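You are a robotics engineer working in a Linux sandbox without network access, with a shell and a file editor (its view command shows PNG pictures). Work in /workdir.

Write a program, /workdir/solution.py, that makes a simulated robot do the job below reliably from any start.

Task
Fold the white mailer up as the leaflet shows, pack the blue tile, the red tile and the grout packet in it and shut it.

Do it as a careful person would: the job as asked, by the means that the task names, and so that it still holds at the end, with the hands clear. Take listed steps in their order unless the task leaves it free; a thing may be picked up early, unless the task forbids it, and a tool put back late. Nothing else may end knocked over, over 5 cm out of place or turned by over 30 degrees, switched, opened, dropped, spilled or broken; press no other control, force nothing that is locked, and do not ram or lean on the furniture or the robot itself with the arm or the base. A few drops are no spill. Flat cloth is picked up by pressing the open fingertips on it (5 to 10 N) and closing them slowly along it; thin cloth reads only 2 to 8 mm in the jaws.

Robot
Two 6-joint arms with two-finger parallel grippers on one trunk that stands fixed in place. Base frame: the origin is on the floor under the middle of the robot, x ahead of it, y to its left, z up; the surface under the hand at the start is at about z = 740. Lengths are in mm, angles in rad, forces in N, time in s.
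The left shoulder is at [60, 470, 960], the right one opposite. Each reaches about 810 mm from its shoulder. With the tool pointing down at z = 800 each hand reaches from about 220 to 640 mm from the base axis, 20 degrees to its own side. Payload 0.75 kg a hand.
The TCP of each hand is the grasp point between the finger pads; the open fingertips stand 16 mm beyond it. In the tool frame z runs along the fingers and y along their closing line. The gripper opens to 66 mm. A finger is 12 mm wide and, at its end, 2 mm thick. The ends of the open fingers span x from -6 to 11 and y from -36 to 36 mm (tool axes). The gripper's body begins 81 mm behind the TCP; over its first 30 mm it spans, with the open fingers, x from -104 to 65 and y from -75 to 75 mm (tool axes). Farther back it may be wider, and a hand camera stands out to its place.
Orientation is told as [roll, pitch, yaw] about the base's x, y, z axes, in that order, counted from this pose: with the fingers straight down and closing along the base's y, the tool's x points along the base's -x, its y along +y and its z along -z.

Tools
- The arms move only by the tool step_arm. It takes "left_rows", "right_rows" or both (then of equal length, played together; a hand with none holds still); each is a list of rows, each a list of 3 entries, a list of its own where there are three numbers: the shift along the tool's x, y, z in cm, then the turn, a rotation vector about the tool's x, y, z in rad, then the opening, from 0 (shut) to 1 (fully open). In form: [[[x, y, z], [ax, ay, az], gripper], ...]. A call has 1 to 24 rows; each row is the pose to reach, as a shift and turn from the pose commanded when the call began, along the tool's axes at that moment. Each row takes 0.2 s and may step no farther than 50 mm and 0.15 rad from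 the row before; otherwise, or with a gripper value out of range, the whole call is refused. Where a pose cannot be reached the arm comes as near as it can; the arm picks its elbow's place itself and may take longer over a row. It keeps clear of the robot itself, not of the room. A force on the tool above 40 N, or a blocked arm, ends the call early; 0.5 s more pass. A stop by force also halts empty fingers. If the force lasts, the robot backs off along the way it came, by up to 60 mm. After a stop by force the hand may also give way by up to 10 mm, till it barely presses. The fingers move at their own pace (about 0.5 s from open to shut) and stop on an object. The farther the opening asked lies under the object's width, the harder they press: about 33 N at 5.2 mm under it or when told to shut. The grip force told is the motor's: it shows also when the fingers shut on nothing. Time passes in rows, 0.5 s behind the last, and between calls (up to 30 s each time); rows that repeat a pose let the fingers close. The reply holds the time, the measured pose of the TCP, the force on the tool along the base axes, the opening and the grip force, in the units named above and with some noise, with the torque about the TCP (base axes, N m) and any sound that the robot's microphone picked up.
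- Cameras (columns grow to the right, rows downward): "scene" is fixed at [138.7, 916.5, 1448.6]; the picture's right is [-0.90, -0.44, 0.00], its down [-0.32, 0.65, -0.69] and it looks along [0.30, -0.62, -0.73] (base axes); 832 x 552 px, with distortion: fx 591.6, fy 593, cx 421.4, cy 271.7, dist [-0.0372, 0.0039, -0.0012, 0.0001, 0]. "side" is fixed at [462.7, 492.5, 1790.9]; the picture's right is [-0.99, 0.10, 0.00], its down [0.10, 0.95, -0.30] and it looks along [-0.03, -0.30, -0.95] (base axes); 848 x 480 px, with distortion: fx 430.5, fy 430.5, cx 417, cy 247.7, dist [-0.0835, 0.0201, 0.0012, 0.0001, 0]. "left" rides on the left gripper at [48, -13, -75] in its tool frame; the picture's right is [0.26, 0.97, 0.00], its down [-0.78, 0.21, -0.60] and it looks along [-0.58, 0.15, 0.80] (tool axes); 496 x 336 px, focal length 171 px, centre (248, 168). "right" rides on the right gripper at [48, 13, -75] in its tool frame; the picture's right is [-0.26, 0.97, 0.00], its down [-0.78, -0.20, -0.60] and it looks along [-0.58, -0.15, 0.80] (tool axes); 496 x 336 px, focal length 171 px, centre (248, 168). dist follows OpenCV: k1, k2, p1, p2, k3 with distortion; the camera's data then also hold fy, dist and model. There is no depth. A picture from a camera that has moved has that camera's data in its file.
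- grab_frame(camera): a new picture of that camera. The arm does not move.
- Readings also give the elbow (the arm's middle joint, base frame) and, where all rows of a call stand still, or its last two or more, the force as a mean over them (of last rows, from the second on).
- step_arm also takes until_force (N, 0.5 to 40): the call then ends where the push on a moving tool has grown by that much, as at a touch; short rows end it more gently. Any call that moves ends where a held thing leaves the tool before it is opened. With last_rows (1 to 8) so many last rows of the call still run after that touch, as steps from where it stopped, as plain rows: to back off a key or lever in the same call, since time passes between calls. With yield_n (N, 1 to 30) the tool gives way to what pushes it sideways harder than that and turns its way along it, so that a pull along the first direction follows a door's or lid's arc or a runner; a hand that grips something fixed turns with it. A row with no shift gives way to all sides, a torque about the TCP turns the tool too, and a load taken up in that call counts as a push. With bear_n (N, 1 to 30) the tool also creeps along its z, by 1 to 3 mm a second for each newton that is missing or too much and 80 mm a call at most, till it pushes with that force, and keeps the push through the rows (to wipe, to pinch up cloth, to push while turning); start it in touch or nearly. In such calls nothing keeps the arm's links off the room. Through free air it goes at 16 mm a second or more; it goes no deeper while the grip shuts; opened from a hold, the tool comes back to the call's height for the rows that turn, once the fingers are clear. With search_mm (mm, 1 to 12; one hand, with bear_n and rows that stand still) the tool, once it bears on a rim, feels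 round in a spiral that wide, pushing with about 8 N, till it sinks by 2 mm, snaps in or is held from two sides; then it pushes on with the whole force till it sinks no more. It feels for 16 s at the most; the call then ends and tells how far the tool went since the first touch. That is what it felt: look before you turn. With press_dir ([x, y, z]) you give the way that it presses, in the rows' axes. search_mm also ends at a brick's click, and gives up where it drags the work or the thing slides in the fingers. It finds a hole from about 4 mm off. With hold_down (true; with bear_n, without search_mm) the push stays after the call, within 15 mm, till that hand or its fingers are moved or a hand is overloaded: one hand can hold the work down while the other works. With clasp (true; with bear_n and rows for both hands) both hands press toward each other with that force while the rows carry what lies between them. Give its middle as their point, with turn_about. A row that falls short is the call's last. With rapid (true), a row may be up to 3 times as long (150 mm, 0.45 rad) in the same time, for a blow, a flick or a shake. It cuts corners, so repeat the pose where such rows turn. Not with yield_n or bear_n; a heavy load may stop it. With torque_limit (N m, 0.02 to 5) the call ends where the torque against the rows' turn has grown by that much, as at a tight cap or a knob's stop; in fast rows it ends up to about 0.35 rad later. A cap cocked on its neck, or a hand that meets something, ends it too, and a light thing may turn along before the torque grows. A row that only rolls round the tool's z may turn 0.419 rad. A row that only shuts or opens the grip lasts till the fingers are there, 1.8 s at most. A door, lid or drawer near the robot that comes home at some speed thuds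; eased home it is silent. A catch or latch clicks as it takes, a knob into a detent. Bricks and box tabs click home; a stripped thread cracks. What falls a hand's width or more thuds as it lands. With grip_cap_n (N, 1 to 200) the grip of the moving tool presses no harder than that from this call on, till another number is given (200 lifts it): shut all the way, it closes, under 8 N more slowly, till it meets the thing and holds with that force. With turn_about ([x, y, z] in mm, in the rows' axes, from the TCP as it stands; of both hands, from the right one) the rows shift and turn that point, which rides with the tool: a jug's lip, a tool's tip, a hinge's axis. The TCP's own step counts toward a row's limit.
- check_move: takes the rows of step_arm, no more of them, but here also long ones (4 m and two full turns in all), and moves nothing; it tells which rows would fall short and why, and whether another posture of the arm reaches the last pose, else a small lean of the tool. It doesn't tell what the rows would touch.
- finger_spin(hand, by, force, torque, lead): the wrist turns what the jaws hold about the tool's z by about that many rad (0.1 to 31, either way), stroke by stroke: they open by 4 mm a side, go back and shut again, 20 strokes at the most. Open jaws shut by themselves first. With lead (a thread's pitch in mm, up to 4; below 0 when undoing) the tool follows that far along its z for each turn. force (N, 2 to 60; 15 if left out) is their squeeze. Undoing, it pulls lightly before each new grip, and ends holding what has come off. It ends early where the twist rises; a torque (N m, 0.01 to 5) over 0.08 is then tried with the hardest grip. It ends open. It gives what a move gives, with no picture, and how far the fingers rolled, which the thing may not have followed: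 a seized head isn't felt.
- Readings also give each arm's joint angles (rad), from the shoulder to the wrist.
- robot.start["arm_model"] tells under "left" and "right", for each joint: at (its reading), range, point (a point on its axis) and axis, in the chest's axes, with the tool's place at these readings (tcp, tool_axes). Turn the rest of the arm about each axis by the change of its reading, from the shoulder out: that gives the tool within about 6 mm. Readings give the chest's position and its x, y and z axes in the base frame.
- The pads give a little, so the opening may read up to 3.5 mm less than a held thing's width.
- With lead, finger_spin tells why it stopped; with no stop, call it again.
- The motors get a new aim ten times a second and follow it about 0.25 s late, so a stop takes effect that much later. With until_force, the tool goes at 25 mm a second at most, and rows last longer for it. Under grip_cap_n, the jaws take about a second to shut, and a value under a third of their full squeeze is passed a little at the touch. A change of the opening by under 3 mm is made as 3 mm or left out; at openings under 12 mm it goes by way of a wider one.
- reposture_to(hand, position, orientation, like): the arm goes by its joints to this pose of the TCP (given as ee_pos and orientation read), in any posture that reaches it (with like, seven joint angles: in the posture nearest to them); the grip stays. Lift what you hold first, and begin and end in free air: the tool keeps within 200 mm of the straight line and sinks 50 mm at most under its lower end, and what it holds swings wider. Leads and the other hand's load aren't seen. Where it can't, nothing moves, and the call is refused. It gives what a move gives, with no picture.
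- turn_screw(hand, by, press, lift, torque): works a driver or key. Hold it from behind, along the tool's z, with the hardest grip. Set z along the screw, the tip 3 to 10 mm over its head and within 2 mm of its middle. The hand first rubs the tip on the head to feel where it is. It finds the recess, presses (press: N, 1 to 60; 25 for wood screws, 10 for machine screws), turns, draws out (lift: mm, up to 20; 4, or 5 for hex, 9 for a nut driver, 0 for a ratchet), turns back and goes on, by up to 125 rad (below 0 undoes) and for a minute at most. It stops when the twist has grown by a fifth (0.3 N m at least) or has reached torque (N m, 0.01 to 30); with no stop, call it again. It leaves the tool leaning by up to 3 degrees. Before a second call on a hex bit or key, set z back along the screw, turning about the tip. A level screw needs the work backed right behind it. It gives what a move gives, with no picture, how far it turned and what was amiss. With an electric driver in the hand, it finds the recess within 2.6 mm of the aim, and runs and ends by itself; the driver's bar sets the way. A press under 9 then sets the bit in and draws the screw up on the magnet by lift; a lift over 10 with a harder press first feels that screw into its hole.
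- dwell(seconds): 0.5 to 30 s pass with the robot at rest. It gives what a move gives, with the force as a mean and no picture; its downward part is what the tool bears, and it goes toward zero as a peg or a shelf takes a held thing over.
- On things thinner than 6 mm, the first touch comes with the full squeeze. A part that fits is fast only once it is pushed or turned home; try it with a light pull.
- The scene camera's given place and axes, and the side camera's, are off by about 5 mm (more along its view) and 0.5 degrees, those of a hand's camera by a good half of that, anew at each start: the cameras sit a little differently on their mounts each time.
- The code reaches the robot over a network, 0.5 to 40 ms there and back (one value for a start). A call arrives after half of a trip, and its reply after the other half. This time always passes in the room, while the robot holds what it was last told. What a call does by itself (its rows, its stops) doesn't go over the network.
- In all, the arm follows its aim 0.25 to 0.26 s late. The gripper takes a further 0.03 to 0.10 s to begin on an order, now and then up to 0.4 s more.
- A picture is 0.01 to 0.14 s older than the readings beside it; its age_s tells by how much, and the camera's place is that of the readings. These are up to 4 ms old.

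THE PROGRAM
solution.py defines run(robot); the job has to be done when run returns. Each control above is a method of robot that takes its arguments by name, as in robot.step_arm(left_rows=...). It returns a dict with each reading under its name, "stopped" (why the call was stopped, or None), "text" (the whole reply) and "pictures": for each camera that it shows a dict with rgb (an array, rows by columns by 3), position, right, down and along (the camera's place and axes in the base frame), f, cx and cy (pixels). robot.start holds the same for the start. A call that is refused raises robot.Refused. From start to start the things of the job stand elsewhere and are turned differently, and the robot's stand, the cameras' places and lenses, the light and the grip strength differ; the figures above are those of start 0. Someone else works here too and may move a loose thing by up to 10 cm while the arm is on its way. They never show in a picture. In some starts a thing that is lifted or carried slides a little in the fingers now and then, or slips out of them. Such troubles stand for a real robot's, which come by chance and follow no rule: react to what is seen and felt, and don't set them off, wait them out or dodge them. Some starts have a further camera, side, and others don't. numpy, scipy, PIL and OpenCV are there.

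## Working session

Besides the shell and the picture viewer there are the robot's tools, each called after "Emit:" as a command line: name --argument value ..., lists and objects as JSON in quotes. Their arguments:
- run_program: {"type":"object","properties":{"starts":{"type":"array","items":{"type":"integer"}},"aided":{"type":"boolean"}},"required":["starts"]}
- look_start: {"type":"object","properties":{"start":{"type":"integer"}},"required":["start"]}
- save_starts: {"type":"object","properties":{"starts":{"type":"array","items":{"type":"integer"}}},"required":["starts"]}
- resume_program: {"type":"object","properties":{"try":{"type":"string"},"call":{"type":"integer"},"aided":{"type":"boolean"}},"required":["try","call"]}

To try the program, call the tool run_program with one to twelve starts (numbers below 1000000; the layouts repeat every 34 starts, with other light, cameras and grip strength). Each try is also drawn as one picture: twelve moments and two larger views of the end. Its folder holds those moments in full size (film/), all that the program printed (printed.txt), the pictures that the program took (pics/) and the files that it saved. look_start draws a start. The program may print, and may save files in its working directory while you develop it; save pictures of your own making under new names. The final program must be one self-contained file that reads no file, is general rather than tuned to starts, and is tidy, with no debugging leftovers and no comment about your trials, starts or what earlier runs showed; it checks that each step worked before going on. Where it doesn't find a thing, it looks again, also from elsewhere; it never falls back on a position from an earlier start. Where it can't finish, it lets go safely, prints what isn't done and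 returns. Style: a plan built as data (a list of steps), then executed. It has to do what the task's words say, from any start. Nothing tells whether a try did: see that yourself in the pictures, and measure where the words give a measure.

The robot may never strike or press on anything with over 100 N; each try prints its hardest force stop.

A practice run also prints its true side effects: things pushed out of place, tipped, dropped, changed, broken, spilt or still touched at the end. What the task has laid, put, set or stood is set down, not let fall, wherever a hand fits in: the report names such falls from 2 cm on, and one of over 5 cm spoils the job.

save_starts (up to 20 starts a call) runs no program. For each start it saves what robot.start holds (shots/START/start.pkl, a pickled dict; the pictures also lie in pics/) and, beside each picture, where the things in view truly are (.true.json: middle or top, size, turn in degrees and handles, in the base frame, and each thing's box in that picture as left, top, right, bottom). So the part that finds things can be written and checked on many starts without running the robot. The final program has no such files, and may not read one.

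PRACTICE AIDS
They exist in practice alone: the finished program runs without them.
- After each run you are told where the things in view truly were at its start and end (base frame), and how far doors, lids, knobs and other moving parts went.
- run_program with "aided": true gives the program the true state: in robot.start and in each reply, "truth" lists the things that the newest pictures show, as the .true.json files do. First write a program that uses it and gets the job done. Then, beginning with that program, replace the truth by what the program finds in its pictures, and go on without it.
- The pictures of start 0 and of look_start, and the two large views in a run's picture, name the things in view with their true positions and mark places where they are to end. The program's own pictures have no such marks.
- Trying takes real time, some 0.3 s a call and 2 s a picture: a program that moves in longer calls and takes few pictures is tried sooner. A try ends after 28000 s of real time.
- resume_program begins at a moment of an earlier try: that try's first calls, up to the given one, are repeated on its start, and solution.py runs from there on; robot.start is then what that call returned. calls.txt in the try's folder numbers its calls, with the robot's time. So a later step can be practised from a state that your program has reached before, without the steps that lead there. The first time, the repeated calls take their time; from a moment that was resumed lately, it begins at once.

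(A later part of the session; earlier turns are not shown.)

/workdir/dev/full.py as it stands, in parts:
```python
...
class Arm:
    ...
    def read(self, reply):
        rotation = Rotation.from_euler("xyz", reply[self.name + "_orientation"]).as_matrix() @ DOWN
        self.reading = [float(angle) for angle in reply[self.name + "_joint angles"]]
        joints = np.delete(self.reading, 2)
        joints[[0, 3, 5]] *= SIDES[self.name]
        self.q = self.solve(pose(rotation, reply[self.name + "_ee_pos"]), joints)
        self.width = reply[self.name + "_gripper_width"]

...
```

Emit:
run_program --starts '[4111,3061,3062,4110,4112,4100,4106,4095,4096]' --aided true

```text
start 4111: the program ran to its end; ended at 1368 s after 780 calls; force stops 1, the hardest at 40 N; side effects: none; picture: runs/081_start4111/film.png
truly, at the start (base frame, mm): white mailer middle [334.0, 156.0, 741.0], turned -123.0 degrees; blue tile middle [629.0, -143.0, 758.0], turned 62.0 degrees; white mailer inside top [338.0, 153.0, 742.0], turned -123.0 degrees; red tile middle [556.0, -100.0, 759.0], turned 62.0 degrees; grout packet middle [482.0, -57.0, 760.0], turned 57.0 degrees; white mailer front wall middle [255.0, 207.0, 741.0], turned to 0.0 degrees (shut 90.0, open 0.0); white mailer back wall middle [414.0, 104.0, 741.0], turned to 0.0 degrees (shut 90.0, open 0.0); white mailer right outer wall middle [264.0, 46.0, 741.0], turned to 0.1 degrees (shut 90.0, open 0.0); white mailer right front ear middle [190.0, 105.0, 741.0], turned to 0.1 degrees (shut 90.0, open 0.0); white mailer left outer wall middle [405.0, 265.0, 741.0], turned to -0.1 degrees (shut 90.0, open 0.0); white mailer right back ear middle [347.0, 3.0, 741.0], turned to 0.1 degrees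 (shut 90.0, open 0.0); white mailer right wall top middle [244.0, 16.0, 741.0], turned to -0.0 degrees (shut 90.0, open 0.0); white mailer left front ear middle [321.0, 308.0, 741.0], turned to -0.0 degrees (shut 90.0, open 0.0); white mailer left back ear middle [478.0, 206.0, 741.0], turned to -0.0 degrees (shut 90.0, open 0.0); white mailer left wall top middle [425.0, 295.0, 741.0], turned to 0.0 degrees (shut 90.0, open 0.0); white mailer right inner wall middle [225.0, -14.0, 741.0], turned to -0.0 degrees (shut 90.0, open 0.0)
truly, at the end (base frame, mm): white mailer left wall top middle [370.0, 368.0, 809.0], turned to 88.0 degrees (shut 90.0, open 0.0); white mailer left outer wall middle [370.0, 370.0, 775.0], turned to 89.6 degrees (shut 90.0, open 0.0); white mailer left lid wing middle [369.0, 362.0, 781.0], turned to 88.6 degrees (shut 90.0, open 0.0); white mailer left inner wall middle [370.0, 365.0, 776.0], turned to 91.9 degrees (shut 90.0, open 0.0); white mailer lid middle [366.0, 274.0, 807.0], turned to 90.8 degrees (shut 90.0, open 0.0); white mailer front wall middle [305.0, 277.0, 775.0], turned to 89.2 degrees (shut 90.0, open 0.0); white mailer tuck flap middle [307.0, 277.0, 774.0], turned to 88.8 degrees (shut 90.0, open 0.0); white mailer back wall middle [426.0, 272.0, 775.0], turned to 91.1 degrees (shut 90.0, open 0.0); white mailer right wall top middle [362.0, 181.0, 809.0], turned to 87.6 degrees (shut 90.0, open 0.0); sample board middle [555.0, -100.0, 744.0], turned 60.0 degrees; white mailer right lid wing middle [361.0, 187.0, 781.0], turned to 89.2 degrees (shut 90.0, open 0.0); white mailer right inner wall middle [362.0, 184.0, 776.0], turned to 91.8 degrees (shut 90.0, open 0.0); white mailer right outer wall middle [362.0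, 178.0, 775.0], turned to 89.6 degrees (shut 90.0, open 0.0)
truly, parts that move: white mailer front wall turns from 90 (shut) to 0 (open) degrees: 0 at the start, 0 to 91.7 on the way, 89.2 at the end; white mailer back wall turns from 90 (shut) to 0 (open) degrees: 0 at the start, -0.5 to 91.7 on the way, 91.1 at the end; white mailer right outer wall turns from 90 (shut) to 0 (open) degrees: 0.1 at the start, -2.4 to 90.3 on the way, 89.6 at the end; white mailer right front ear turns from 90 (shut) to 0 (open) degrees: 0.1 at the start, 0.1 to 145.4 on the way, 89.5 at the end; white mailer left outer wall turns from 90 (shut) to 0 (open) degrees: -0.1 at the start, -0.1 to 115.5 on the way, 89.6 at the end; white mailer right back ear turns from 90 (shut) to 0 (open) degrees: 0.1 at the start, 0.1 to 145.1 on the way, 89.5 at the end; white mailer right wall top turns from 90 (shut) to 0 (open) degrees: -0 at the start, -0.3 to 100.6 on the way, 87.6 at the end; white mailer left front ear turns from 90 (shut) to 0 (open) degrees: -0 at the start, -0 to 145.2 on the way, 89.6 at the end
Could not stand the walls up: stopped in row 4 (right hand): the force on the tool passed its limit at 40 N (the readings are from after the stop); the commanded pose is now the measured one
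Could not lay the lid back: it did not come out as it should
Could not slide the mailer between the hands: out of reach
Could not crease the right back ear: the right hand has no room to work
Could not pack the grout packet: stopped in row 4 (left hand): the held thing left the tool; the commanded pose is now the measured one

start 3061: the program ran to its end; ended at 1006 s after 526 calls; force stops 1, the hardest at 48 N; side effects: none; picture: runs/081_start3061/film.png
truly, at the start (base frame, mm): white mailer middle [390.0, 321.0, 741.0], turned -90.0 degrees; blue tile middle [459.0, 5.0, 757.0], turned -127.0 degrees; white mailer inside top [394.0, 321.0, 742.0], turned -90.0 degrees; red tile middle [525.0, -48.0, 757.0], turned -127.0 degrees; grout packet middle [591.0, -101.0, 758.0], turned -132.0 degrees; white mailer back wall middle [486.0, 320.0, 741.0], turned to -0.0 degrees (shut 90.0, open 0.0); white mailer right inner wall middle [389.0, 119.0, 741.0], turned to 0.0 degrees (shut 90.0, open 0.0); white mailer right outer wall middle [390.0, 191.0, 741.0], turned to 0.0 degrees (shut 90.0, open 0.0); white mailer front wall middle [296.0, 321.0, 741.0], turned to 0.0 degrees (shut 90.0, open 0.0); white mailer right back ear middle [483.0, 200.0, 741.0], turned to 0.0 degrees (shut 90.0, open 0.0); sample board middle [525.0, -48.0, 744.0], turned -129.0 degrees; white mailer right wall top middle [390.0, 155.0, 741.0], turned to 0.0 degrees (shut 90.0, open 0.0); white mailer right front ear middle [296.0, 201.0, 741.0], turned to -0.0 degrees (shut 90.0, open 0.0); white mailer left outer wall middle [391.0, 451.0, 741.0], turned to -0.0 degrees (shut 90.0, open 0.0); white mailer left back ear middle [485.0, 441.0, 741.0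], turned to 0.0 degrees (shut 90.0, open 0.0); white mailer lid middle [579.0, 320.0, 741.0], turned to 0.0 degrees (shut 90.0, open 0.0)
truly, at the end (base frame, mm): white mailer middle [368.0, 262.0, 751.0], turned -92.0 degrees; blue tile middle [459.0, 5.0, 757.0], turned -127.0 degrees; white mailer inside top [372.0, 262.0, 751.0], turned -92.0 degrees; red tile middle [525.0, -48.0, 757.0], turned -127.0 degrees; grout packet middle [591.0, -101.0, 758.0], turned -132.0 degrees; white mailer right front ear middle [313.0, 160.0, 802.0], turned to 69.2 degrees (shut 90.0, open 0.0); white mailer right wall top middle [364.0, 95.0, 751.0], turned to 0.8 degrees (shut 90.0, open 0.0); white mailer right outer wall middle [364.0, 132.0, 751.0], turned to 0.3 degrees (shut 90.0, open 0.0); white mailer right inner wall middle [363.0, 60.0, 753.0], turned to 0.8 degrees (shut 90.0, open 0.0); white mailer left inner wall middle [384.0, 379.0, 829.0], turned to 29.3 degrees (shut 90.0, open 0.0); white mailer left front ear middle [319.0, 364.0, 802.0], turned to 74.1 degrees (shut 90.0, open 0.0); white mailer right back ear middle [442.0, 158.0, 779.0], turned to 72.8 degrees (shut 90.0, open 0.0); white mailer front wall middle [292.0, 264.0, 791.0], turned to 53.1 degrees (shut 90.0, open 0.0); white mailer left wall top middle [381.0, 402.0, 803.0], turned to 56.7 degrees (shut 90.0, open 0.0); white mailer left outer wall middle [376.0, 380.0, 776.0], turned to 47.5 degrees (shut 90.0, open 0.0); white mailer left back ear middle [447.0, 361.0, 779.0], turned to 73.6 degrees (shut 90.0, open 0.0)
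truly, parts that move: white mailer back wall turns from 90 (shut) to 0 (open) degrees: -0 at the start, -0.1 to 91.7 on the way, 38.1 at the end; white mailer right inner wall turns from 90 (shut) to 0 (open) degrees: 0 at the start, 0 to 1.6 on the way, 0.8 at the end; white mailer right outer wall turns from 90 (shut) to 0 (open) degrees: 0 at the start, -2.6 to 3.8 on the way, 0.3 at the end; white mailer front wall turns from 90 (shut) to 0 (open) degrees: 0 at the start, -0.5 to 91.7 on the way, 53.1 at the end; white mailer right back ear turns from 90 (shut) to 0 (open) degrees: 0 at the start, 0 to 144.1 on the way, 72.8 at the end; white mailer right wall top turns from 90 (shut) to 0 (open) degrees: 0 at the start, -0.3 to 1 on the way, 0.8 at the end; white mailer right front ear turns from 90 (shut) to 0 (open) degrees: -0 at the start, -0 to 145.4 on the way, 69.2 at the end; white mailer left outer wall turns from 90 (shut) to 0 (open) degrees: -0 at the start, -0 to 103.5 on the way, 47.5 at the end
Could not roll in the left side: injected at rolled
Could not roll in the left side: stopped in row 13 (left hand): the force on the tool passed its limit at 48 N (the readings are from after the stop); the commanded pose is now the measured one
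Could not stand the walls up: the left hand has no room to work
Could not stand the walls up: the left hand has no room to work
Could not stand the walls up: the left hand has no room to work
Could not stand the walls up: the left hand has no room to work
Could not stand the walls up: the left hand has no room to work
Not done: stand the walls up; lay the lid back; roll in the left side; raise the right side; roll in the right side; set the box straight; pack the blue tile; pack the red tile; pack the grout packet; set the packed box straight; fold the wings in; tuck the flap in; press the lid shut

start 3062: the program ran to its end; ended at 864 s after 390 calls; force stops 0; side effects: none; picture: runs/081_start3062/film.png
truly, at the start (base frame, mm): white mailer middle [321.0, 255.0, 741.0], turned -92.0 degrees; blue tile middle [444.0, -240.0, 757.0], turned -2.0 degrees; white mailer inside top [325.0, 255.0, 742.0], turned -92.0 degrees; red tile middle [449.0, -155.0, 757.0], turned -2.0 degrees; grout packet middle [454.0, -70.0, 758.0], turned -7.0 degrees; white mailer right outer wall middle [317.0, 125.0, 741.0], turned to 0.0 degrees (shut 90.0, open 0.0); white mailer right wall top middle [315.0, 89.0, 741.0], turned to 0.0 degrees (shut 90.0, open 0.0); white mailer right back ear middle [410.0, 131.0, 741.0], turned to 0.0 degrees (shut 90.0, open 0.0); white mailer right front ear middle [223.0, 138.0, 741.0], turned to -0.0 degrees (shut 90.0, open 0.0); white mailer right inner wall middle [314.0, 53.0, 741.0], turned to 0.0 degrees (shut 90.0, open 0.0); white mailer back wall middle [416.0, 252.0, 741.0], turned to -0.0 degrees (shut 90.0, open 0.0); white mailer front wall middle [226.0, 258.0, 741.0], turned to 0.0 degrees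 (shut 90.0, open 0.0); sample board middle [449.0, -155.0, 744.0], turned -4.0 degrees; white mailer right lid wing middle [507.0, 135.0, 741.0], turned to 0.0 degrees (shut 90.0, open 0.0); white mailer lid middle [510.0, 249.0, 741.0], turned to 0.0 degrees (shut 90.0, open 0.0); white mailer left outer wall middle [325.0, 385.0, 741.0], turned to -0.0 degrees (shut 90.0, open 0.0)
truly, at the end (base frame, mm): white mailer middle [395.0, 259.0, 795.0], turned -96.0 degrees; blue tile middle [444.0, -240.0, 757.0], turned -2.0 degrees; white mailer inside top [398.0, 259.0, 792.0], turned -96.0 degrees; red tile middle [449.0, -155.0, 757.0], turned -2.0 degrees; grout packet middle [454.0, -70.0, 758.0], turned -7.0 degrees; white mailer left front ear middle [418.0, 351.0, 841.0], turned to 89.5 degrees (shut 90.0, open 0.0); white mailer left outer wall middle [435.0, 352.0, 810.0], turned to 89.6 degrees (shut 90.0, open 0.0); white mailer left inner wall middle [435.0, 347.0, 811.0], turned to 91.4 degrees (shut 90.0, open 0.0); white mailer left wall top middle [465.0, 346.0, 826.0], turned to 88.9 degrees (shut 90.0, open 0.0); white mailer left back ear middle [449.0, 348.0, 779.0], turned to 89.5 degrees (shut 90.0, open 0.0); white mailer front wall middle [397.0, 259.0, 865.0], turned to 88.6 degrees (shut 90.0, open 0.0); sample board middle [449.0, -155.0, 744.0], turned -4.0 degrees; white mailer left lid wing middle [555.0, 357.0, 760.0], turned to 0.2 degrees (shut 90.0, open 0.0); white mailer back wall middle [453.0, 253.0, 755.0], turned to 88.7 degrees (shut 90.0, open 0.0); white mailer right front ear middle [399.0, 157.0, 842.0], turned to 74.0 degrees (shut 90.0, open 0.0); white mailer lid middle [543.0, 244.0, 760.0], turned to -35.2 degrees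 (shut 90.0, open 0.0)
truly, parts that move: white mailer right outer wall turns from 90 (shut) to 0 (open) degrees: 0 at the start, -2.6 to 9.3 on the way, 0.8 at the end; white mailer right wall top turns from 90 (shut) to 0 (open) degrees: 0 at the start, -0.3 to 9.6 on the way, 1.2 at the end; white mailer right back ear turns from 90 (shut) to 0 (open) degrees: 0 at the start, 0 to 145 on the way, 73.8 at the end; white mailer right front ear turns from 90 (shut) to 0 (open) degrees: -0 at the start, -0 to 144.7 on the way, 74 at the end; white mailer right inner wall turns from 90 (shut) to 0 (open) degrees: 0 at the start, -0.1 to 9.9 on the way, 1.2 at the end; white mailer back wall turns from 90 (shut) to 0 (open) degrees: -0 at the start, -0.1 to 90.6 on the way, 88.7 at the end; white mailer front wall turns from 90 (shut) to 0 (open) degrees: 0 at the start, -0.2 to 91.7 on the way, 88.6 at the end; white mailer right lid wing turns from 90 (shut) to 0 (open) degrees: 0 at the start, 0 to 0.6 on the way, 0.5 at the end
Could not raise the right side: injected after take_right_side
Could not raise the right side: the mailer does not look as it should
Could not raise the right side: the mailer does not look as it should
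Could not raise the right side: the mailer does not look as it should
Could not raise the right side: the mailer does not look as it should
Not done: raise the right side; roll in the right side; set the box straight; pack the blue tile; pack the red tile; pack the grout packet; set the packed box straight; fold the wings in; tuck the flap in; press the lid shut

start 4110: the program ran to its end; ended at 937 s after 591 calls; force stops 0; side effects: none; picture: runs/081_start4110/film.png
truly, at the start (base frame, mm): white mailer middle [357.0, 188.0, 741.0], turned -62.0 degrees; blue tile middle [426.0, -144.0, 757.0], turned -153.0 degrees; white mailer inside top [361.0, 190.0, 742.0], turned -62.0 degrees; red tile middle [461.0, -221.0, 757.0], turned -153.0 degrees; grout packet middle [497.0, -298.0, 758.0], turned -158.0 degrees; white mailer front wall middle [274.0, 144.0, 741.0], turned to 0.0 degrees (shut 90.0, open 0.0); white mailer right front ear middle [331.0, 38.0, 741.0], turned to -0.0 degrees (shut 90.0, open 0.0); white mailer right outer wall middle [418.0, 73.0, 741.0], turned to 0.0 degrees (shut 90.0, open 0.0); white mailer right wall top middle [435.0, 41.0, 741.0], turned to 0.0 degrees (shut 90.0, open 0.0); white mailer back wall middle [441.0, 233.0, 741.0], turned to -0.0 degrees (shut 90.0, open 0.0); white mailer left front ear middle [218.0, 251.0, 741.0], turned to -0.0 degrees (shut 90.0, open 0.0); white mailer right back ear middle [496.0, 125.0, 741.0], turned to 0.0 degrees (shut 90.0, open 0.0); white mailer right inner wall middle [452.0, 9.0, 741.0], turned to 0.0 degrees (shut 90.0, open 0.0); white mailer left outer wall middle [296.0, 303.0, 741.0], turned to -0.0 degrees (shut 90.0, open 0.0); sample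 board middle [461.0, -221.0, 744.0], turned -155.0 degrees; white mailer left wall top middle [279.0, 335.0, 741.0], turned to 0.0 degrees (shut 90.0, open 0.0)
truly, at the end (base frame, mm): white mailer left wall top middle [374.0, 361.0, 809.0], turned to 88.1 degrees (shut 90.0, open 0.0); white mailer left outer wall middle [374.0, 363.0, 775.0], turned to 89.6 degrees (shut 90.0, open 0.0); white mailer left lid wing middle [374.0, 356.0, 781.0], turned to 88.7 degrees (shut 90.0, open 0.0); white mailer left inner wall middle [374.0, 359.0, 776.0], turned to 91.8 degrees (shut 90.0, open 0.0); sample board middle [461.0, -221.0, 744.0], turned -155.0 degrees; white mailer lid middle [372.0, 267.0, 807.0], turned to 90.8 degrees (shut 90.0, open 0.0); white mailer front wall middle [311.0, 269.0, 775.0], turned to 89.2 degrees (shut 90.0, open 0.0); white mailer tuck flap middle [313.0, 269.0, 774.0], turned to 88.8 degrees (shut 90.0, open 0.0); white mailer back wall middle [433.0, 266.0, 775.0], turned to 91.1 degrees (shut 90.0, open 0.0); white mailer right wall top middle [370.0, 174.0, 809.0], turned to 86.6 degrees (shut 90.0, open 0.0); white mailer right inner wall middle [370.0, 177.0, 776.0], turned to 92.8 degrees (shut 90.0, open 0.0)
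truly, parts that move: white mailer front wall turns from 90 (shut) to 0 (open) degrees: 0 at the start, 0 to 91.7 on the way, 89.2 at the end; white mailer right front ear turns from 90 (shut) to 0 (open) degrees: -0 at the start, -0 to 145.9 on the way, 89.5 at the end; white mailer right outer wall turns from 90 (shut) to 0 (open) degrees: 0 at the start, -2.7 to 90.3 on the way, 89.6 at the end; white mailer right wall top turns from 90 (shut) to 0 (open) degrees: 0 at the start, -0.3 to 91.4 on the way, 86.6 at the end; white mailer back wall turns from 90 (shut) to 0 (open) degrees: -0 at the start, -0 to 91.8 on the way, 91.1 at the end; white mailer left front ear turns from 90 (shut) to 0 (open) degrees: -0 at the start, -0 to 145.8 on the way, 89.5 at the end; white mailer right back ear turns from 90 (shut) to 0 (open) degrees: 0 at the start, 0 to 143.9 on the way, 89.5 at the end; white mailer right inner wall turns from 90 (shut) to 0 (open) degrees: 0 at the start, 0 to 97.5 on the way, 92.8 at the end
Could not tuck the flap in: injected at tuck (118, 45)

start 4112: the program ran to its end; ended at 876 s after 556 calls; force stops 0; side effects: none; picture: runs/081_start4112/film.png
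truly, at the start (base frame, mm): white mailer middle [385.0, 296.0, 741.0], turned -96.0 degrees; blue tile middle [348.0, -29.0, 757.0], turned -162.0 degrees; white mailer inside top [389.0, 295.0, 742.0], turned -96.0 degrees; red tile middle [372.0, -111.0, 757.0], turned -162.0 degrees; grout packet middle [395.0, -192.0, 758.0], turned -167.0 degrees; white mailer left back ear middle [490.0, 407.0, 741.0], turned to 0.0 degrees (shut 90.0, open 0.0); white mailer back wall middle [480.0, 286.0, 741.0], turned to -0.0 degrees (shut 90.0, open 0.0); white mailer left outer wall middle [398.0, 425.0, 741.0], turned to -0.0 degrees (shut 90.0, open 0.0); white mailer left lid wing middle [586.0, 390.0, 741.0], turned to 0.0 degrees (shut 90.0, open 0.0); white mailer left wall top middle [402.0, 461.0, 741.0], turned to 0.0 degrees (shut 90.0, open 0.0); white mailer lid middle [573.0, 277.0, 741.0], turned to 0.0 degrees (shut 90.0, open 0.0); white mailer left inner wall middle [405.0, 497.0, 741.0], turned to 0.0 degrees (shut 90.0, open 0.0); sample board middle [372.0, -111.0, 744.0], turned -164.0 degrees; white mailer left front ear middle [304.0, 425.0, 741.0], turned to -0.0 degrees (shut 90.0, open 0.0); white mailer front wall middle [291.0, 305.0, 741.0], turned to 0.0 degrees (shut 90.0, open 0.0); white mailer right back ear middle [466.0, 166.0, 741.0], turned to 0.0 degrees (shut 90.0, open 0.0)
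truly, at the end (base frame, mm): white mailer left wall top middle [363.0, 367.0, 809.0], turned to 88.3 degrees (shut 90.0, open 0.0); white mailer left outer wall middle [363.0, 369.0, 775.0], turned to 89.6 degrees (shut 90.0, open 0.0); white mailer left lid wing middle [363.0, 361.0, 781.0], turned to 88.4 degrees (shut 90.0, open 0.0); white mailer left inner wall middle [363.0, 364.0, 776.0], turned to 91.8 degrees (shut 90.0, open 0.0); sample board middle [372.0, -111.0, 744.0], turned -164.0 degrees; white mailer lid middle [363.0, 273.0, 807.0], turned to 90.8 degrees (shut 90.0, open 0.0); white mailer front wall middle [302.0, 273.0, 775.0], turned to 89.2 degrees (shut 90.0, open 0.0); white mailer tuck flap middle [304.0, 273.0, 774.0], turned to 88.8 degrees (shut 90.0, open 0.0); white mailer back wall middle [424.0, 273.0, 775.0], turned to 91.1 degrees (shut 90.0, open 0.0); white mailer right wall top middle [364.0, 179.0, 809.0], turned to 87.5 degrees (shut 90.0, open 0.0); white mailer right lid wing middle [363.0, 185.0, 781.0], turned to 89.2 degrees (shut 90.0, open 0.0); white mailer right outer wall middle [364.0, 177.0, 775.0], turned to 89.6 degrees (shut 90.0, open 0.0)
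truly, parts that move: white mailer left back ear turns from 90 (shut) to 0 (open) degrees: 0 at the start, 0 to 144.5 on the way, 89.6 at the end; white mailer back wall turns from 90 (shut) to 0 (open) degrees: -0 at the start, -0.1 to 91.1 on the way, 91.1 at the end; white mailer left outer wall turns from 90 (shut) to 0 (open) degrees: -0 at the start, -0 to 115.2 on the way, 89.6 at the end; white mailer left lid wing turns from 90 (shut) to 0 (open) degrees: 0 at the start, 0 to 92 on the way, 88.4 at the end; white mailer left wall top turns from 90 (shut) to 0 (open) degrees: 0 at the start, -1.3 to 103.2 on the way, 88.3 at the end; white mailer lid turns from 90 (shut) to 0 (open) degrees: 0 at the start, -77.4 to 90.9 on the way, 90.8 at the end; white mailer left inner wall turns from 90 (shut) to 0 (open) degrees: 0 at the start, 0 to 102.5 on the way, 91.8 at the end; white mailer left front ear turns from 90 (shut) to 0 (open) degrees: -0 at the start, -0 to 144 on the way, 89.6 at the end
Could not fold the wings in: injected after fold_left_wing

start 4100: the program ran to its end; ended at 963 s after 594 calls; force stops 0; side effects: none; picture: runs/081_start4100/film.png
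truly, at the start (base frame, mm): white mailer middle [400.0, 218.0, 741.0], turned -62.0 degrees; blue tile middle [470.0, -253.0, 757.0], turned -61.0 degrees; white mailer inside top [403.0, 219.0, 742.0], turned -62.0 degrees; red tile middle [545.0, -214.0, 757.0], turned -61.0 degrees; grout packet middle [621.0, -175.0, 758.0], turned -66.0 degrees; white mailer front wall middle [316.0, 173.0, 741.0], turned to 0.0 degrees (shut 90.0, open 0.0); white mailer right front ear middle [373.0, 67.0, 741.0], turned to -0.0 degrees (shut 90.0, open 0.0); white mailer right outer wall middle [460.0, 103.0, 741.0], turned to 0.0 degrees (shut 90.0, open 0.0); white mailer back wall middle [484.0, 262.0, 741.0], turned to -0.0 degrees (shut 90.0, open 0.0); white mailer left front ear middle [261.0, 281.0, 741.0], turned to -0.0 degrees (shut 90.0, open 0.0); white mailer left outer wall middle [339.0, 332.0, 741.0], turned to -0.0 degrees (shut 90.0, open 0.0); white mailer right wall top middle [477.0, 70.0, 741.0], turned to 0.0 degrees (shut 90.0, open 0.0); white mailer right back ear middle [539.0, 154.0, 741.0], turned to 0.0 degrees (shut 90.0, open 0.0); white mailer left wall top middle [322.0, 365.0, 741.0], turned to 0.0 degrees (shut 90.0, open 0.0); white mailer left back ear middle [426.0, 368.0, 741.0], turned to 0.0 degrees (shut 90.0, open 0.0); white mailer right inner wall middle [494.0, 39.0, 741.0], turned to 0.0 degrees (shut 90.0, open 0.0)
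truly, at the end (base frame, mm): white mailer left wall top middle [357.0, 362.0, 809.0], turned to 88.8 degrees (shut 90.0, open 0.0); white mailer left outer wall middle [357.0, 365.0, 775.0], turned to 89.6 degrees (shut 90.0, open 0.0); white mailer left lid wing middle [357.0, 357.0, 781.0], turned to 88.7 degrees (shut 90.0, open 0.0); white mailer left inner wall middle [357.0, 360.0, 776.0], turned to 91.0 degrees (shut 90.0, open 0.0); white mailer lid middle [357.0, 269.0, 807.0], turned to 90.8 degrees (shut 90.0, open 0.0); white mailer front wall middle [296.0, 269.0, 775.0], turned to 89.2 degrees (shut 90.0, open 0.0); white mailer tuck flap middle [298.0, 269.0, 774.0], turned to 88.8 degrees (shut 90.0, open 0.0); white mailer back wall middle [417.0, 269.0, 775.0], turned to 91.1 degrees (shut 90.0, open 0.0); sample board middle [545.0, -214.0, 744.0], turned -63.0 degrees; white mailer right wall top middle [357.0, 175.0, 809.0], turned to 87.5 degrees (shut 90.0, open 0.0); white mailer right lid wing middle [356.0, 181.0, 781.0], turned to 89.2 degrees (shut 90.0, open 0.0); white mailer right outer wall middle [357.0, 173.0, 775.0], turned to 89.6 degrees (shut 90.0, open 0.0)
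truly, parts that move: white mailer front wall turns from 90 (shut) to 0 (open) degrees: 0 at the start, 0 to 91.7 on the way, 89.2 at the end; white mailer right front ear turns from 90 (shut) to 0 (open) degrees: -0 at the start, -0 to 144.6 on the way, 89.5 at the end; white mailer right outer wall turns from 90 (shut) to 0 (open) degrees: 0 at the start, -3.6 to 90.3 on the way, 89.6 at the end; white mailer back wall turns from 90 (shut) to 0 (open) degrees: -0 at the start, -0 to 91.4 on the way, 91.1 at the end; white mailer left front ear turns from 90 (shut) to 0 (open) degrees: -0 at the start, -0 to 145.7 on the way, 89.6 at the end; white mailer left outer wall turns from 90 (shut) to 0 (open) degrees: -0 at the start, -0 to 109.9 on the way, 89.6 at the end; white mailer right wall top turns from 90 (shut) to 0 (open) degrees: 0 at the start, -0.3 to 100.5 on the way, 87.5 at the end; white mailer right back ear turns from 90 (shut) to 0 (open) degrees: 0 at the start, 0 to 144.3 on the way, 89.5 at the end

start 4106: the program ran to its end; ended at 917 s after 573 calls; force stops 0; side effects: none; picture: runs/081_start4106/film.png
truly, at the start (base frame, mm): white mailer middle [383.0, 390.0, 741.0], turned -58.0 degrees; blue tile middle [418.0, -134.0, 757.0], turned 0.0 degrees; white mailer inside top [386.0, 392.0, 742.0], turned -58.0 degrees; red tile middle [420.0, -49.0, 757.0], turned 0.0 degrees; grout packet middle [422.0, 36.0, 758.0], turned -5.0 degrees; white mailer left outer wall middle [313.0, 500.0, 741.0], turned to -0.0 degrees (shut 90.0, open 0.0); white mailer back wall middle [463.0, 441.0, 741.0], turned to -0.0 degrees (shut 90.0, open 0.0); white mailer left back ear middle [397.0, 542.0, 741.0], turned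 to 0.0 degrees (shut 90.0, open 0.0); white mailer left wall top middle [294.0, 530.0, 741.0], turned to 0.0 degrees (shut 90.0, open 0.0); white mailer front wall middle [303.0, 339.0, 741.0], turned to 0.0 degrees (shut 90.0, open 0.0); white mailer left front ear middle [239.0, 442.0, 741.0], turned to -0.0 degrees (shut 90.0, open 0.0); white mailer left inner wall middle [275.0, 561.0, 741.0], turned to 0.0 degrees (shut 90.0, open 0.0); white mailer right outer wall middle [452.0, 280.0, 741.0], turned to 0.0 degrees (shut 90.0, open 0.0); white mailer lid middle [542.0, 491.0, 741.0], turned to 0.0 degrees (shut 90.0, open 0.0); white mailer left lid wing middle [483.0, 587.0, 741.0], turned to 0.0 degrees (shut 90.0, open 0.0); white mailer right back ear middle [526.0, 338.0, 741.0], turned to 0.0 degrees (shut 90.0, open 0.0)
truly, at the end (base frame, mm): white mailer left wall top middle [354.0, 358.0, 809.0], turned to 88.3 degrees (shut 90.0, open 0.0); white mailer left outer wall middle [354.0, 360.0, 775.0], turned to 89.6 degrees (shut 90.0, open 0.0); white mailer left inner wall middle [354.0, 355.0, 776.0], turned to 91.8 degrees (shut 90.0, open 0.0); white mailer lid middle [354.0, 264.0, 807.0], turned to 90.9 degrees (shut 90.0, open 0.0); white mailer front wall middle [293.0, 264.0, 775.0], turned to 89.2 degrees (shut 90.0, open 0.0); white mailer tuck flap middle [295.0, 264.0, 774.0], turned to 88.8 degrees (shut 90.0, open 0.0); white mailer back wall middle [415.0, 264.0, 775.0], turned to 91.1 degrees (shut 90.0, open 0.0); sample board middle [421.0, -50.0, 744.0], turned -2.0 degrees; white mailer right wall top middle [355.0, 170.0, 809.0], turned to 87.8 degrees (shut 90.0, open 0.0); white mailer right lid wing middle [354.0, 176.0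, 781.0], turned to 89.1 degrees (shut 90.0, open 0.0); white mailer right inner wall middle [355.0, 173.0, 776.0], turned to 91.6 degrees (shut 90.0, open 0.0); white mailer right outer wall middle [355.0, 168.0, 775.0], turned to 89.6 degrees (shut 90.0, open 0.0)
truly, parts that move: white mailer left outer wall turns from 90 (shut) to 0 (open) degrees: -0 at the start, -0 to 109.1 on the way, 89.6 at the end; white mailer back wall turns from 90 (shut) to 0 (open) degrees: -0 at the start, -0.1 to 91.5 on the way, 91.1 at the end; white mailer left back ear turns from 90 (shut) to 0 (open) degrees: 0 at the start, 0 to 145.8 on the way, 89.6 at the end; white mailer left wall top turns from 90 (shut) to 0 (open) degrees: 0 at the start, -1.6 to 102.9 on the way, 88.3 at the end; white mailer front wall turns from 90 (shut) to 0 (open) degrees: 0 at the start, -0.1 to 91.8 on the way, 89.2 at the end; white mailer left front ear turns from 90 (shut) to 0 (open) degrees: -0 at the start, -0 to 146 on the way, 89.6 at the end; white mailer left inner wall turns from 90 (shut) to 0 (open) degrees: 0 at the start, 0 to 105.6 on the way, 91.8 at the end; white mailer right outer wall turns from 90 (shut) to 0 (open) degrees: 0 at the start, -1.5 to 90.3 on the way, 89.6 at the end

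start 4095: the program ran to its end; ended at 849 s after 542 calls; force stops 0; side effects: none; picture: runs/081_start4095/film.png
truly, at the start (base frame, mm): white mailer middle [339.0, 361.0, 741.0], turned -125.0 degrees; blue tile middle [596.0, 39.0, 757.0], turned 126.0 degrees; white mailer inside top [343.0, 358.0, 742.0], turned -125.0 degrees; red tile middle [525.0, -9.0, 757.0], turned 126.0 degrees; grout packet middle [455.0, -57.0, 758.0], turned 121.0 degrees; white mailer left outer wall middle [414.0, 467.0, 741.0], turned to -0.0 degrees (shut 90.0, open 0.0); white mailer left front ear middle [332.0, 513.0, 741.0], turned to -0.0 degrees (shut 90.0, open 0.0); white mailer left wall top middle [434.0, 497.0, 741.0], turned to 0.0 degrees (shut 90.0, open 0.0); white mailer front wall middle [262.0, 415.0, 741.0], turned to 0.0 degrees (shut 90.0, open 0.0); white mailer left inner wall middle [455.0, 526.0, 741.0], turned to 0.0 degrees (shut 90.0, open 0.0); white mailer left back ear middle [485.0, 406.0, 741.0], turned to 0.0 degrees (shut 90.0, open 0.0); white mailer back wall middle [417.0, 306.0, 741.0], turned to -0.0 degrees (shut 90.0, open 0.0); white mailer left lid wing middle [560.0, 345.0, 741.0], turned to 0.0 degrees (shut 90.0, open 0.0); white mailer right outer wall middle [265.0, 254.0, 741.0], turned to 0.0 degrees (shut 90.0, open 0.0); white mailer right front ear middle [194.0, 315.0, 741.0], turned to -0.0 degrees (shut 90.0, open 0.0); white mailer lid middle [494.0, 253.0, 741.0], turned to 0.0 degrees (shut 90.0, open 0.0)
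truly, at the end (base frame, mm): white mailer left wall top middle [355.0, 358.0, 809.0], turned to 88.6 degrees (shut 90.0, open 0.0); white mailer left outer wall middle [354.0, 360.0, 775.0], turned to 89.6 degrees (shut 90.0, open 0.0); white mailer left lid wing middle [354.0, 353.0, 781.0], turned to 88.4 degrees (shut 90.0, open 0.0); white mailer left inner wall middle [355.0, 356.0, 776.0], turned to 91.5 degrees (shut 90.0, open 0.0); white mailer lid middle [355.0, 264.0, 807.0], turned to 90.8 degrees (shut 90.0, open 0.0); white mailer front wall middle [294.0, 264.0, 775.0], turned to 89.2 degrees (shut 90.0, open 0.0); white mailer tuck flap middle [296.0, 264.0, 774.0], turned to 88.8 degrees (shut 90.0, open 0.0); white mailer back wall middle [416.0, 265.0, 775.0], turned to 91.1 degrees (shut 90.0, open 0.0); white mailer right wall top middle [357.0, 171.0, 809.0], turned to 87.0 degrees (shut 90.0, open 0.0); white mailer right lid wing middle [356.0, 177.0, 781.0], turned to 89.0 degrees (shut 90.0, open 0.0); white mailer right outer wall middle [357.0, 168.0, 775.0], turned to 89.6 degrees (shut 90.0, open 0.0); sample board middle [525.0, -9.0, 744.0], turned 124.0 degrees
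truly, parts that move: white mailer left outer wall turns from 90 (shut) to 0 (open) degrees: -0 at the start, -0 to 110 on the way, 89.6 at the end; white mailer left front ear turns from 90 (shut) to 0 (open) degrees: -0 at the start, -0 to 144.3 on the way, 89.6 at the end; white mailer left wall top turns from 90 (shut) to 0 (open) degrees: 0 at the start, -0.7 to 103.3 on the way, 88.6 at the end; white mailer front wall turns from 90 (shut) to 0 (open) degrees: 0 at the start, -0.5 to 91.7 on the way, 89.2 at the end; white mailer left inner wall turns from 90 (shut) to 0 (open) degrees: 0 at the start, 0 to 101.1 on the way, 91.5 at the end; white mailer left back ear turns from 90 (shut) to 0 (open) degrees: 0 at the start, 0 to 143.7 on the way, 89.6 at the end; white mailer back wall turns from 90 (shut) to 0 (open) degrees: -0 at the start, -0.1 to 91.1 on the way, 91.1 at the end; white mailer left lid wing turns from 90 (shut) to 0 (open) degrees: 0 at the start, 0 to 92.4 on the way, 88.4 at the end

start 4096: the program ran to its end; ended at 897 s after 578 calls; force stops 0; side effects: none; picture: runs/081_start4096/film.png
truly, at the start (base frame, mm): white mailer middle [448.0, 350.0, 741.0], turned -77.0 degrees; blue tile middle [400.0, 31.0, 757.0], turned 176.0 degrees; white mailer inside top [452.0, 350.0, 742.0], turned -77.0 degrees; red tile middle [391.0, -53.0, 757.0], turned 176.0 degrees; grout packet middle [383.0, -138.0, 758.0], turned 171.0 degrees; white mailer front wall middle [356.0, 328.0, 741.0], turned to 0.0 degrees (shut 90.0, open 0.0); white mailer back wall middle [540.0, 371.0, 741.0], turned to -0.0 degrees (shut 90.0, open 0.0); white mailer right outer wall middle [478.0, 223.0, 741.0], turned to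 0.0 degrees (shut 90.0, open 0.0); white mailer left outer wall middle [418.0, 476.0, 741.0], turned to -0.0 degrees (shut 90.0, open 0.0); white mailer right front ear middle [385.0, 211.0, 741.0], turned to -0.0 degrees (shut 90.0, open 0.0); white mailer left front ear middle [329.0, 446.0, 741.0], turned to -0.0 degrees (shut 90.0, open 0.0); sample board middle [391.0, -53.0, 744.0], turned 174.0 degrees; white mailer right wall top middle [486.0, 188.0, 741.0], turned to 0.0 degrees (shut 90.0, open 0.0); white mailer right back ear middle [566.0, 253.0, 741.0], turned to 0.0 degrees (shut 90.0, open 0.0); white mailer left back ear middle [511.0, 488.0, 741.0], turned to 0.0 degrees (shut 90.0, open 0.0); white mailer left wall top middle [410.0, 511.0, 741.0], turned to 0.0 degrees (shut 90.0, open 0.0)
truly, at the end (base frame, mm): white mailer left wall top middle [359.0, 356.0, 809.0], turned to 89.9 degrees (shut 90.0, open 0.0); white mailer left outer wall middle [359.0, 359.0, 775.0], turned to 89.6 degrees (shut 90.0, open 0.0); white mailer left lid wing middle [359.0, 351.0, 781.0], turned to 88.4 degrees (shut 90.0, open 0.0); white mailer left inner wall middle [359.0, 354.0, 776.0], turned to 90.2 degrees (shut 90.0, open 0.0); white mailer lid middle [361.0, 263.0, 807.0], turned to 90.8 degrees (shut 90.0, open 0.0); white mailer front wall middle [299.0, 261.0, 775.0], turned to 89.2 degrees (shut 90.0, open 0.0); white mailer tuck flap middle [301.0, 261.0, 774.0], turned to 88.8 degrees (shut 90.0, open 0.0); white mailer back wall middle [421.0, 264.0, 775.0], turned to 91.1 degrees (shut 90.0, open 0.0); sample board middle [392.0, -55.0, 744.0], turned 173.0 degrees; white mailer right wall top middle [363.0, 169.0, 809.0], turned to 86.6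 degrees (shut 90.0, open 0.0); white mailer right inner wall middle [363.0, 172.0, 776.0], turned to 92.7 degrees (shut 90.0, open 0.0); white mailer right outer wall middle [363.0, 167.0, 775.0], turned to 89.6 degrees (shut 90.0, open 0.0)
truly, parts that move: white mailer front wall turns from 90 (shut) to 0 (open) degrees: 0 at the start, -0.6 to 91.7 on the way, 89.2 at the end; white mailer back wall turns from 90 (shut) to 0 (open) degrees: -0 at the start, -0.1 to 91.3 on the way, 91.1 at the end; white mailer right outer wall turns from 90 (shut) to 0 (open) degrees: 0 at the start, -2.3 to 90.3 on the way, 89.6 at the end; white mailer left outer wall turns from 90 (shut) to 0 (open) degrees: -0 at the start, -0 to 103.4 on the way, 89.6 at the end; white mailer right front ear turns from 90 (shut) to 0 (open) degrees: -0 at the start, -0 to 144.6 on the way, 89.5 at the end; white mailer left front ear turns from 90 (shut) to 0 (open) degrees: -0 at the start, -0 to 145.5 on the way, 89.6 at the end; white mailer right wall top turns from 90 (shut) to 0 (open) degrees: 0 at the start, -0.2 to 88.1 on the way, 86.6 at the end; white mailer right back ear turns from 90 (shut) to 0 (open) degrees: 0 at the start, 0 to 143.7 on the way, 89.5 at the end
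```

```bash
cd /workdir; cp -r dev/parts dev/parts_081; sed -n '/MARK crease_left_side/,/MARK roll_left_side/p' runs/081_start4111/log.txt | cut -c1-210 | head -70
```

```text
222 MARK crease_left_side t=377 real 472
222 MARK pin_blank t=377 real 472
225 look l 101/102   | 
227 most L [-55 -28  58] miss [-0.2  3.3  1.4] g 66.0 F [-3 -9  2] | F=87 lo=49 lfe=85 x=361
232 look lr 237/263 F:92  | F=92 lfe=89 x=359 y=264
234 look r 151/174   | 
237 pressed R [76  7 82] miss [ 0.  -1.9  1.4] g 59.2 F [ 6 -2 13] | B=23 rfe=77
241 look lr 259/280 F:92  | 
241 MARK stand_front_wall t=407 real 516
243 look l 143/172   | 
248 most L [-95  26  47] miss [0.8 1.  0.6] g 0.9 F [1 0 5] | B=91 lbe=88
  > 251 stopped in row 4 (right hand): the force on the tool passed its limit at 40 N (the readings are from after the stop); the commanded pose is now the me
253 PRINT Could not stand the walls up: stopped in row 4 (right hand): the force on the tool passed its limit at 40 N (the readings are from after the stop); the commanded pose is now the measured one @send:957
260 look lrsi 1029/1108 F:89 B:90 L:-1 T:1 ro:0 ri:-0 rw:1 rfe:95 rbe:74 lo:49 li:3 lw:1 lfe:88 lbe:87  | F=89
263 look l 102/110   | B=89 x=357
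269 LOST lsi 132/740 L:-41 F~89/53 B~90/77 rfe~95/60 rbe~74/52 L~-41/-2 d~-63,-14 | F=53 B=77 rfe=60 rbe=52 L=-2 x=417 y=277 yaw=-128
270 LOST lsir 212/1026 L:-41 F~89/53 B~90/77 rfe~95/60 rbe~74/52 L~-41/-2 d~25,45 | 
270 look lsir 635/986 L:-21 F~89/53 B~90/77 rfe~94/60 rbe~74/52 L~-21/-2 d~34,-33 | 
270 MARK lay_lid_back t=475 real 656
270 PRINT Could not lay the lid back: it did not come out as it should @ | 
278 look lrsi 1191/1322 F:53 B:86 L:-16 T:6 ro:1 ri:1 rw:-1 rfe:61 rbe:46 lo:47 li:5 lw:-1 lfe:73 lbe:75 B~86/78 rbe~46/51 L~-16/-2 T~6/0 | lbe=76
278 chose 0 None
287 LOST lrsi 258/1366 F:53 B:31 L:-16 T:5 ro:64 ri:1 rw:28 rfe:56 rbe:46 lo:79 li:5 lw:-1 lfe:75 lbe:5 B~31/41 ro~64/0 rfe~56/60 rbe~46/57 rw~28/1 L~-16/-0 T~5/0 d~-40,-33 | B=41 rbe=57 lfe=74 x=405 y=300 yaw=
287 LOST lrsi 409/1578 F:53 B:52 L:-16 T:-0 ro:48 ri:3 rw:30 rfe:24 rbe:57 lo:37 li:5 lw:17 lfe:72 lbe:50 B~52/41 ro~48/0 rfe~24/60 ri~6/1 rw~30/1 L~-16/-0 d~28,15 | 
287 look lrsi 1573/1797 F:53 B:47 L:-10 T:4 ro:1 ri:0 rw:-1 rfe:61 rbe:52 lo:47 li:5 lw:-2 lfe:74 lbe:74 B~47/41 rbe~52/57 L~-10/-0 T~4/0 d~12,18 | 
291 look l 134/195  B~47/41 rbe~53/57 L~-9/-0 | lbe=73
297 under L [-89  50  50] miss [1.3 0.5 0.4] g 31.9 F [-6  6 -7] | lo=36 x=394 y=263 yaw=-129
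300 grip L [-103   54   47] miss [-1.4 -0.7  0.4] g 0.0 F [ 4 -4  2] | 
304 LOST lsi 228/841 lbe:105 B~47/41 lo~48/37 rbe~53/57 lbe~105/73 L~-9/-0 T~5/0 d~15,37 | y=260
305 look lsir 771/862 lbe:74 B~45/41 lo~48/37 L~-7/-0 d~-13,-35 | 
305 route [ 392.   260.1 -128.7] to [360. 260. -94.] | 
306 slid L [-113  -70   49] miss [ 0.3  0.6 -0.4] g 0.0 F [-3  3 -8] | F=50 lo=40 x=385 y=257 yaw=-122
309 LOST lsi 158/878  B~45/41 lo~48/40 L~-7/-0 d~-18,4 | 
310 look lsir 862/981  lo~46/40 L~-6/-0 d~17,-4 | 
310 route [ 381.7  257.1 -122.7] to [360. 260. -94.] | 
311 slid L [ -81 -125   51] miss [ 1.8 -1.2 -1.3] g 0.0 F [-2 -3 -2] | 
314 LOST lsi 202/1112  lo~47/40 d~-7,4 | 
315 look lsir 997/1134  lo~45/40 d~7,-4 | 
315 route [ 380.4  255.4 -122.1] to [360. 260. -94.] | 
  > 316 left hand out of reach, approached as far as the arm can: row 8 (row 8: the arm would meet the robot's body; short by 8.0 mm and 0.035 rad)
318 PRINT Could not slide the mailer between the hands: out of reach @send:957 < play:933 < move:963 < tow:2032 < tow_by_ear:2005 < slide_mailer:2052 | 
324 floor L [-21   4   0] miss [1.  1.1 1.5] g 0.0 F [0 1 9] | 
330 LOST lrsi 212/835 F:66 B:10 L:3 T:2 ro:1 ri:35 rw:24 rfe:74 rbe:27 lo:60 li:84 lw:107 lfe:76 lbe:24 F~66/50 B~10/41 rfe~74/60 lo~60/40 rbe~27/57 lbe~24/73 li~168/8 d~-16,3 | 
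330 look lrsi 898/946 F:50 B:41 L:-1 T:1 ro:1 ri:-0 rw:1 rfe:57 rbe:55 lo:40 li:4 lw:1 lfe:72 lbe:75 d~17,-4 | 
330 chose 0 None
340 look lrsi 1443/1523 F:50 B:40 L:-1 T:1 ro:1 ri:-0 rw:2 rfe:59 rbe:58 lo:41 li:4 lw:1 lfe:73 lbe:74  | x=389 y=255
344 look l 187/264   | 
350 under L [99 55 51] miss [0.3 1.1 0.3] g 31.9 F [ 5  6 -6] | rbe=61
353 grip L [114  61  45] miss [ 0.7  0.4 -0.4] g 0.9 F [-4 -4  4] | rbe=57
357 look lsi 982/1036 rbe:80  | rbe=80
357 route [ 386.5  251.7 -122.5] to [360. 260. -94.] | 
358 slid L [70 70 50] miss [-1.4  0.9 -0. ] g 0.9 F [-3 -6  2] | x=362 y=261 yaw=-94
361 look lsi 855/928   | 
367 look lsi 1029/1118  rbe~45/57 | rbe=57 x=364
367 MARK slide_mailer t=706 real 1151
367 chose 0 None
367 PRINT Could not crease the right back ear: the right hand has no room to work @roomiest:1193 < approach:1200 < pin_blank:1415 | 
372 floor L [-21   4   2] miss [1.4 1.2 0. ] g 0.0 F [-2 -2 11] | 
378 look lrsi 832/886 F:50 B:41 L:-1 T:1 ro:0 ri:0 rw:1 rfe:60 rbe:63 lo:41 li:101 lw:0 lfe:76 lbe:74 rbe~63/57 li~202/8 | 
380 look r 174/200  rbe~63/57 | 
383 pinned R [204   6   3] miss [ 0.7 -5.5 -1.6] g 66.0 F [ 3 -1 26] | 
390 look lrsi 1516/1658 F:50 B:41 L:-0 T:1 ro:0 ri:1 rw:2 rfe:60 rbe:57 lo:39 li:5 lw:0 lfe:75 lbe:74 li~11/17 | 
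390 MARK pin_blank t=753 real 1258
392 look l 216/264   | 
394 most L [39 68 49] miss [-2.5  0.9 -0.9] g 39.7 F [-6 -8  2] | B=33 rbe=140
396 look l 187/256 rbe:75 B~39/33 | rbe=76
396 MARK fold_ear right back t=786 real 1294
396 MARK pin_blank t=786 real 1294
399 look l 159/175  B~40/33 | 
401 most L [ 37 -61  48] miss [-0.1  0.1 -0.9] g 39.7 F [ 7  6 -4] | F=45 rfe=145
```

```bash
cd /workdir; cat > dev/forces.py <<'EOF'
"""largest force readings at each note, over some runs"""
import re,glob,sys,numpy as np,collections
D=collections.defaultdict(list)
for f in glob.glob('/workdir/runs/*/log.txt'):
    if int(f.split('/')[-2][:3])<int(sys.argv[1]): continue
    L=open(f).read().split('\n')
    for k,l in enumerate(L):
        m=re.match(r'\d+ ([a-z(]\S*).* ([LR]) \[.*F \[(.*?)\]',l)
        if m:
            mk=next((x.split()[2] for x in L[k:] if ' MARK ' in x),'?'); D[mk,m[1],m[2]].append(np.linalg.norm(list(map(float,m[3].split()))))
for k,v in sorted(D.items(),key=lambda kv:-max(kv[1])):
    if max(v)>19 and len(v)>3: print(*k,len(v),np.percentile(v,[0,50,90,100]).round())
EOF
python3 dev/forces.py 72; grep -h "^[0-9]* in R" runs/07[2-9]*/log.txt runs/08*/log.txt | cut -c1-130 | tail -22; grep -h "force on the tool" runs/07[2-9]*/log.txt runs/08*/log.txt | grep PRINT | sed 's/(the readings.*measured one//' | cut -c1-260
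```

```text
roll_left_side seated L 30 [ 7. 12. 26. 39.]
stand_back_wall in R 38 [29. 33. 34. 37.]
roll_right_side seated L 30 [ 7. 11. 15. 32.]
pack down L 102 [ 2.  6. 13. 28.]
crease_left_side tipped L 41 [ 6. 22. 25. 28.]
pin_blank pinned R 57 [18. 22. 25. 28.]
stand_front_wall pressed R 56 [10. 16. 20. 25.]
fold_right_wing folded R 32 [15. 21. 23. 24.]
swing_right_side over R 37 [ 2.  5.  8. 23.]
fold_ear felt L 117 [ 2. 10. 14. 23.]
press_lid pressed L 31 [14. 18. 20. 23.]
pack down R 66 [ 2.  6. 13. 22.]
slide_mailer felt L 52 [ 2.  8. 19. 22.]
crease_left_side felt L 41 [ 9. 13. 16. 22.]
pack gripped L 103 [ 0.  7. 17. 21.]
slide_mailer squeezed L 4 [ 9. 13. 19. 21.]
push_board_aside pushed L 8 [ 9. 15. 19. 20.]
241 in R [67  9 65] miss [-2.8 -1.2  1. ] g 59.3 F [15 -5 27] | rbe=100 rfe=93
241 in R [68 10 66] miss [-3.3 -1.9  0.7] g 59.4 F [16 -6 28] | rfe=96 rbe=103
247 in R [67  6 65] miss [-2.4  2.8  1.3] g 59.5 F [17 -7 29] | rfe=99 rbe=97
263 in R [66  6 65] miss [-1.6  2.2  1.4] g 59.2 F [12 -2 28] | rfe=102 rbe=103
242 in R [67  6 64] miss [-2.3  1.4  1.8] g 59.3 F [17 -7 27] | rfe=97 rbe=98
241 in R [66  8 65] miss [-2.   0.7  1. ] g 59.2 F [14 -4 28] | rfe=96 rbe=99
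248 in R [66  3 66] miss [-1.2  5.   0.3] g 59.4 F [16 -4 29] | rbe=96 rfe=95
266 in R [68  8 66] miss [-3.2 -0.3  0.2] g 59.5 F [17 -5 28] | rbe=101 rfe=96
241 in R [68  9 65] miss [-3.  -0.5  0.9] g 59.4 F [15 -7 27] | rbe=100 rfe=93
293 in R [67  9 65] miss [-3.5 -0.4  1.4] g 58.6 F [14 -6 28] | rbe=99 rfe=96
240 in R [68  9 66] miss [-3.1 -1.   0.4] g 59.7 F [15 -6 27] | rfe=96 rbe=100
257 in R [68  9 65] miss [-3.6 -1.3  1.5] g 58.8 F [15 -7 29] | rfe=84 rbe=86 x=364 y=266
269 in R [66  8 65] miss [-1.3  0.5  1. ] g 59.5 F [14 -5 28] | rfe=96 rbe=104
240 in R [67 10 65] miss [-2.7 -1.   0.7] g 59.4 F [16 -6 28] | rbe=100 rfe=94
243 in R [68 10 65] miss [-3.4 -1.5  1.2] g 59.4 F [14 -6 28] | rbe=99 rfe=94
248 in R [68  8 65] miss [-3.4  0.2  1.2] g 59.5 F [18 -6 30] | rfe=95 rbe=99
266 in R [68 11 65] miss [-3.5 -2.6  1.4] g 59.6 F [15 -4 27] | rfe=96 rbe=104
264 in R [69 11 66] miss [-3.8 -3.3  0.3] g 59.6 F [17 -7 27] | rfe=95 rbe=102
264 in R [69  9 64] miss [-4.5 -1.1  2. ] g 59.2 F [17 -6 27] | rbe=99 rfe=93
255 in R [67  8 65] miss [-2.2  0.4  1.3] g 59.4 F [15 -6 26] | rfe=93 rbe=99
451 in R [67 11 64] miss [-4.4 -2.5  1.7] g 58.6 F [15 -5 27] | rfe=96 rbe=104
240 in R [67  5 64] miss [-3.   3.2  2.4] g 58.5 F [15 -1 29] | rbe=106 rfe=98
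277 PRINT Could not roll in the left side: stopped in row 11 (left hand): the force on the tool passed its limit at 57 N  @send:957 < play:933 < move:963 < lock_side:1758 < roll_left_side:1785 | rbe=105 rfe=74 lo=58 lr=105 li=-0 x=360 y=263
293 PRINT Could not roll in the left side: stopped in row 15 (left hand): the force on the tool passed its limit at 60 N  @send:957 < play:933 < move:963 < lock_side:1758 < roll_left_side:1785 | rfe=78 lfe=85 lo=52 rbe=90 lr=81 li=33 x=368
276 PRINT Could not roll in the left side: stopped in row 13 (left hand): the force on the tool passed its limit at 48 N  @send:957 < play:933 < move:963 < lock_side:1770 < roll_left_side:1810 | rbe=107 rfe=74 lo=54 lr=79 li=32 x=359
253 PRINT Could not stand the walls up: stopped in row 4 (right hand): the force on the tool passed its limit at 40 N  @send:957 < play:933 < move:963 < stand_back_wall:1601 | rfe=94 lfe=86
```

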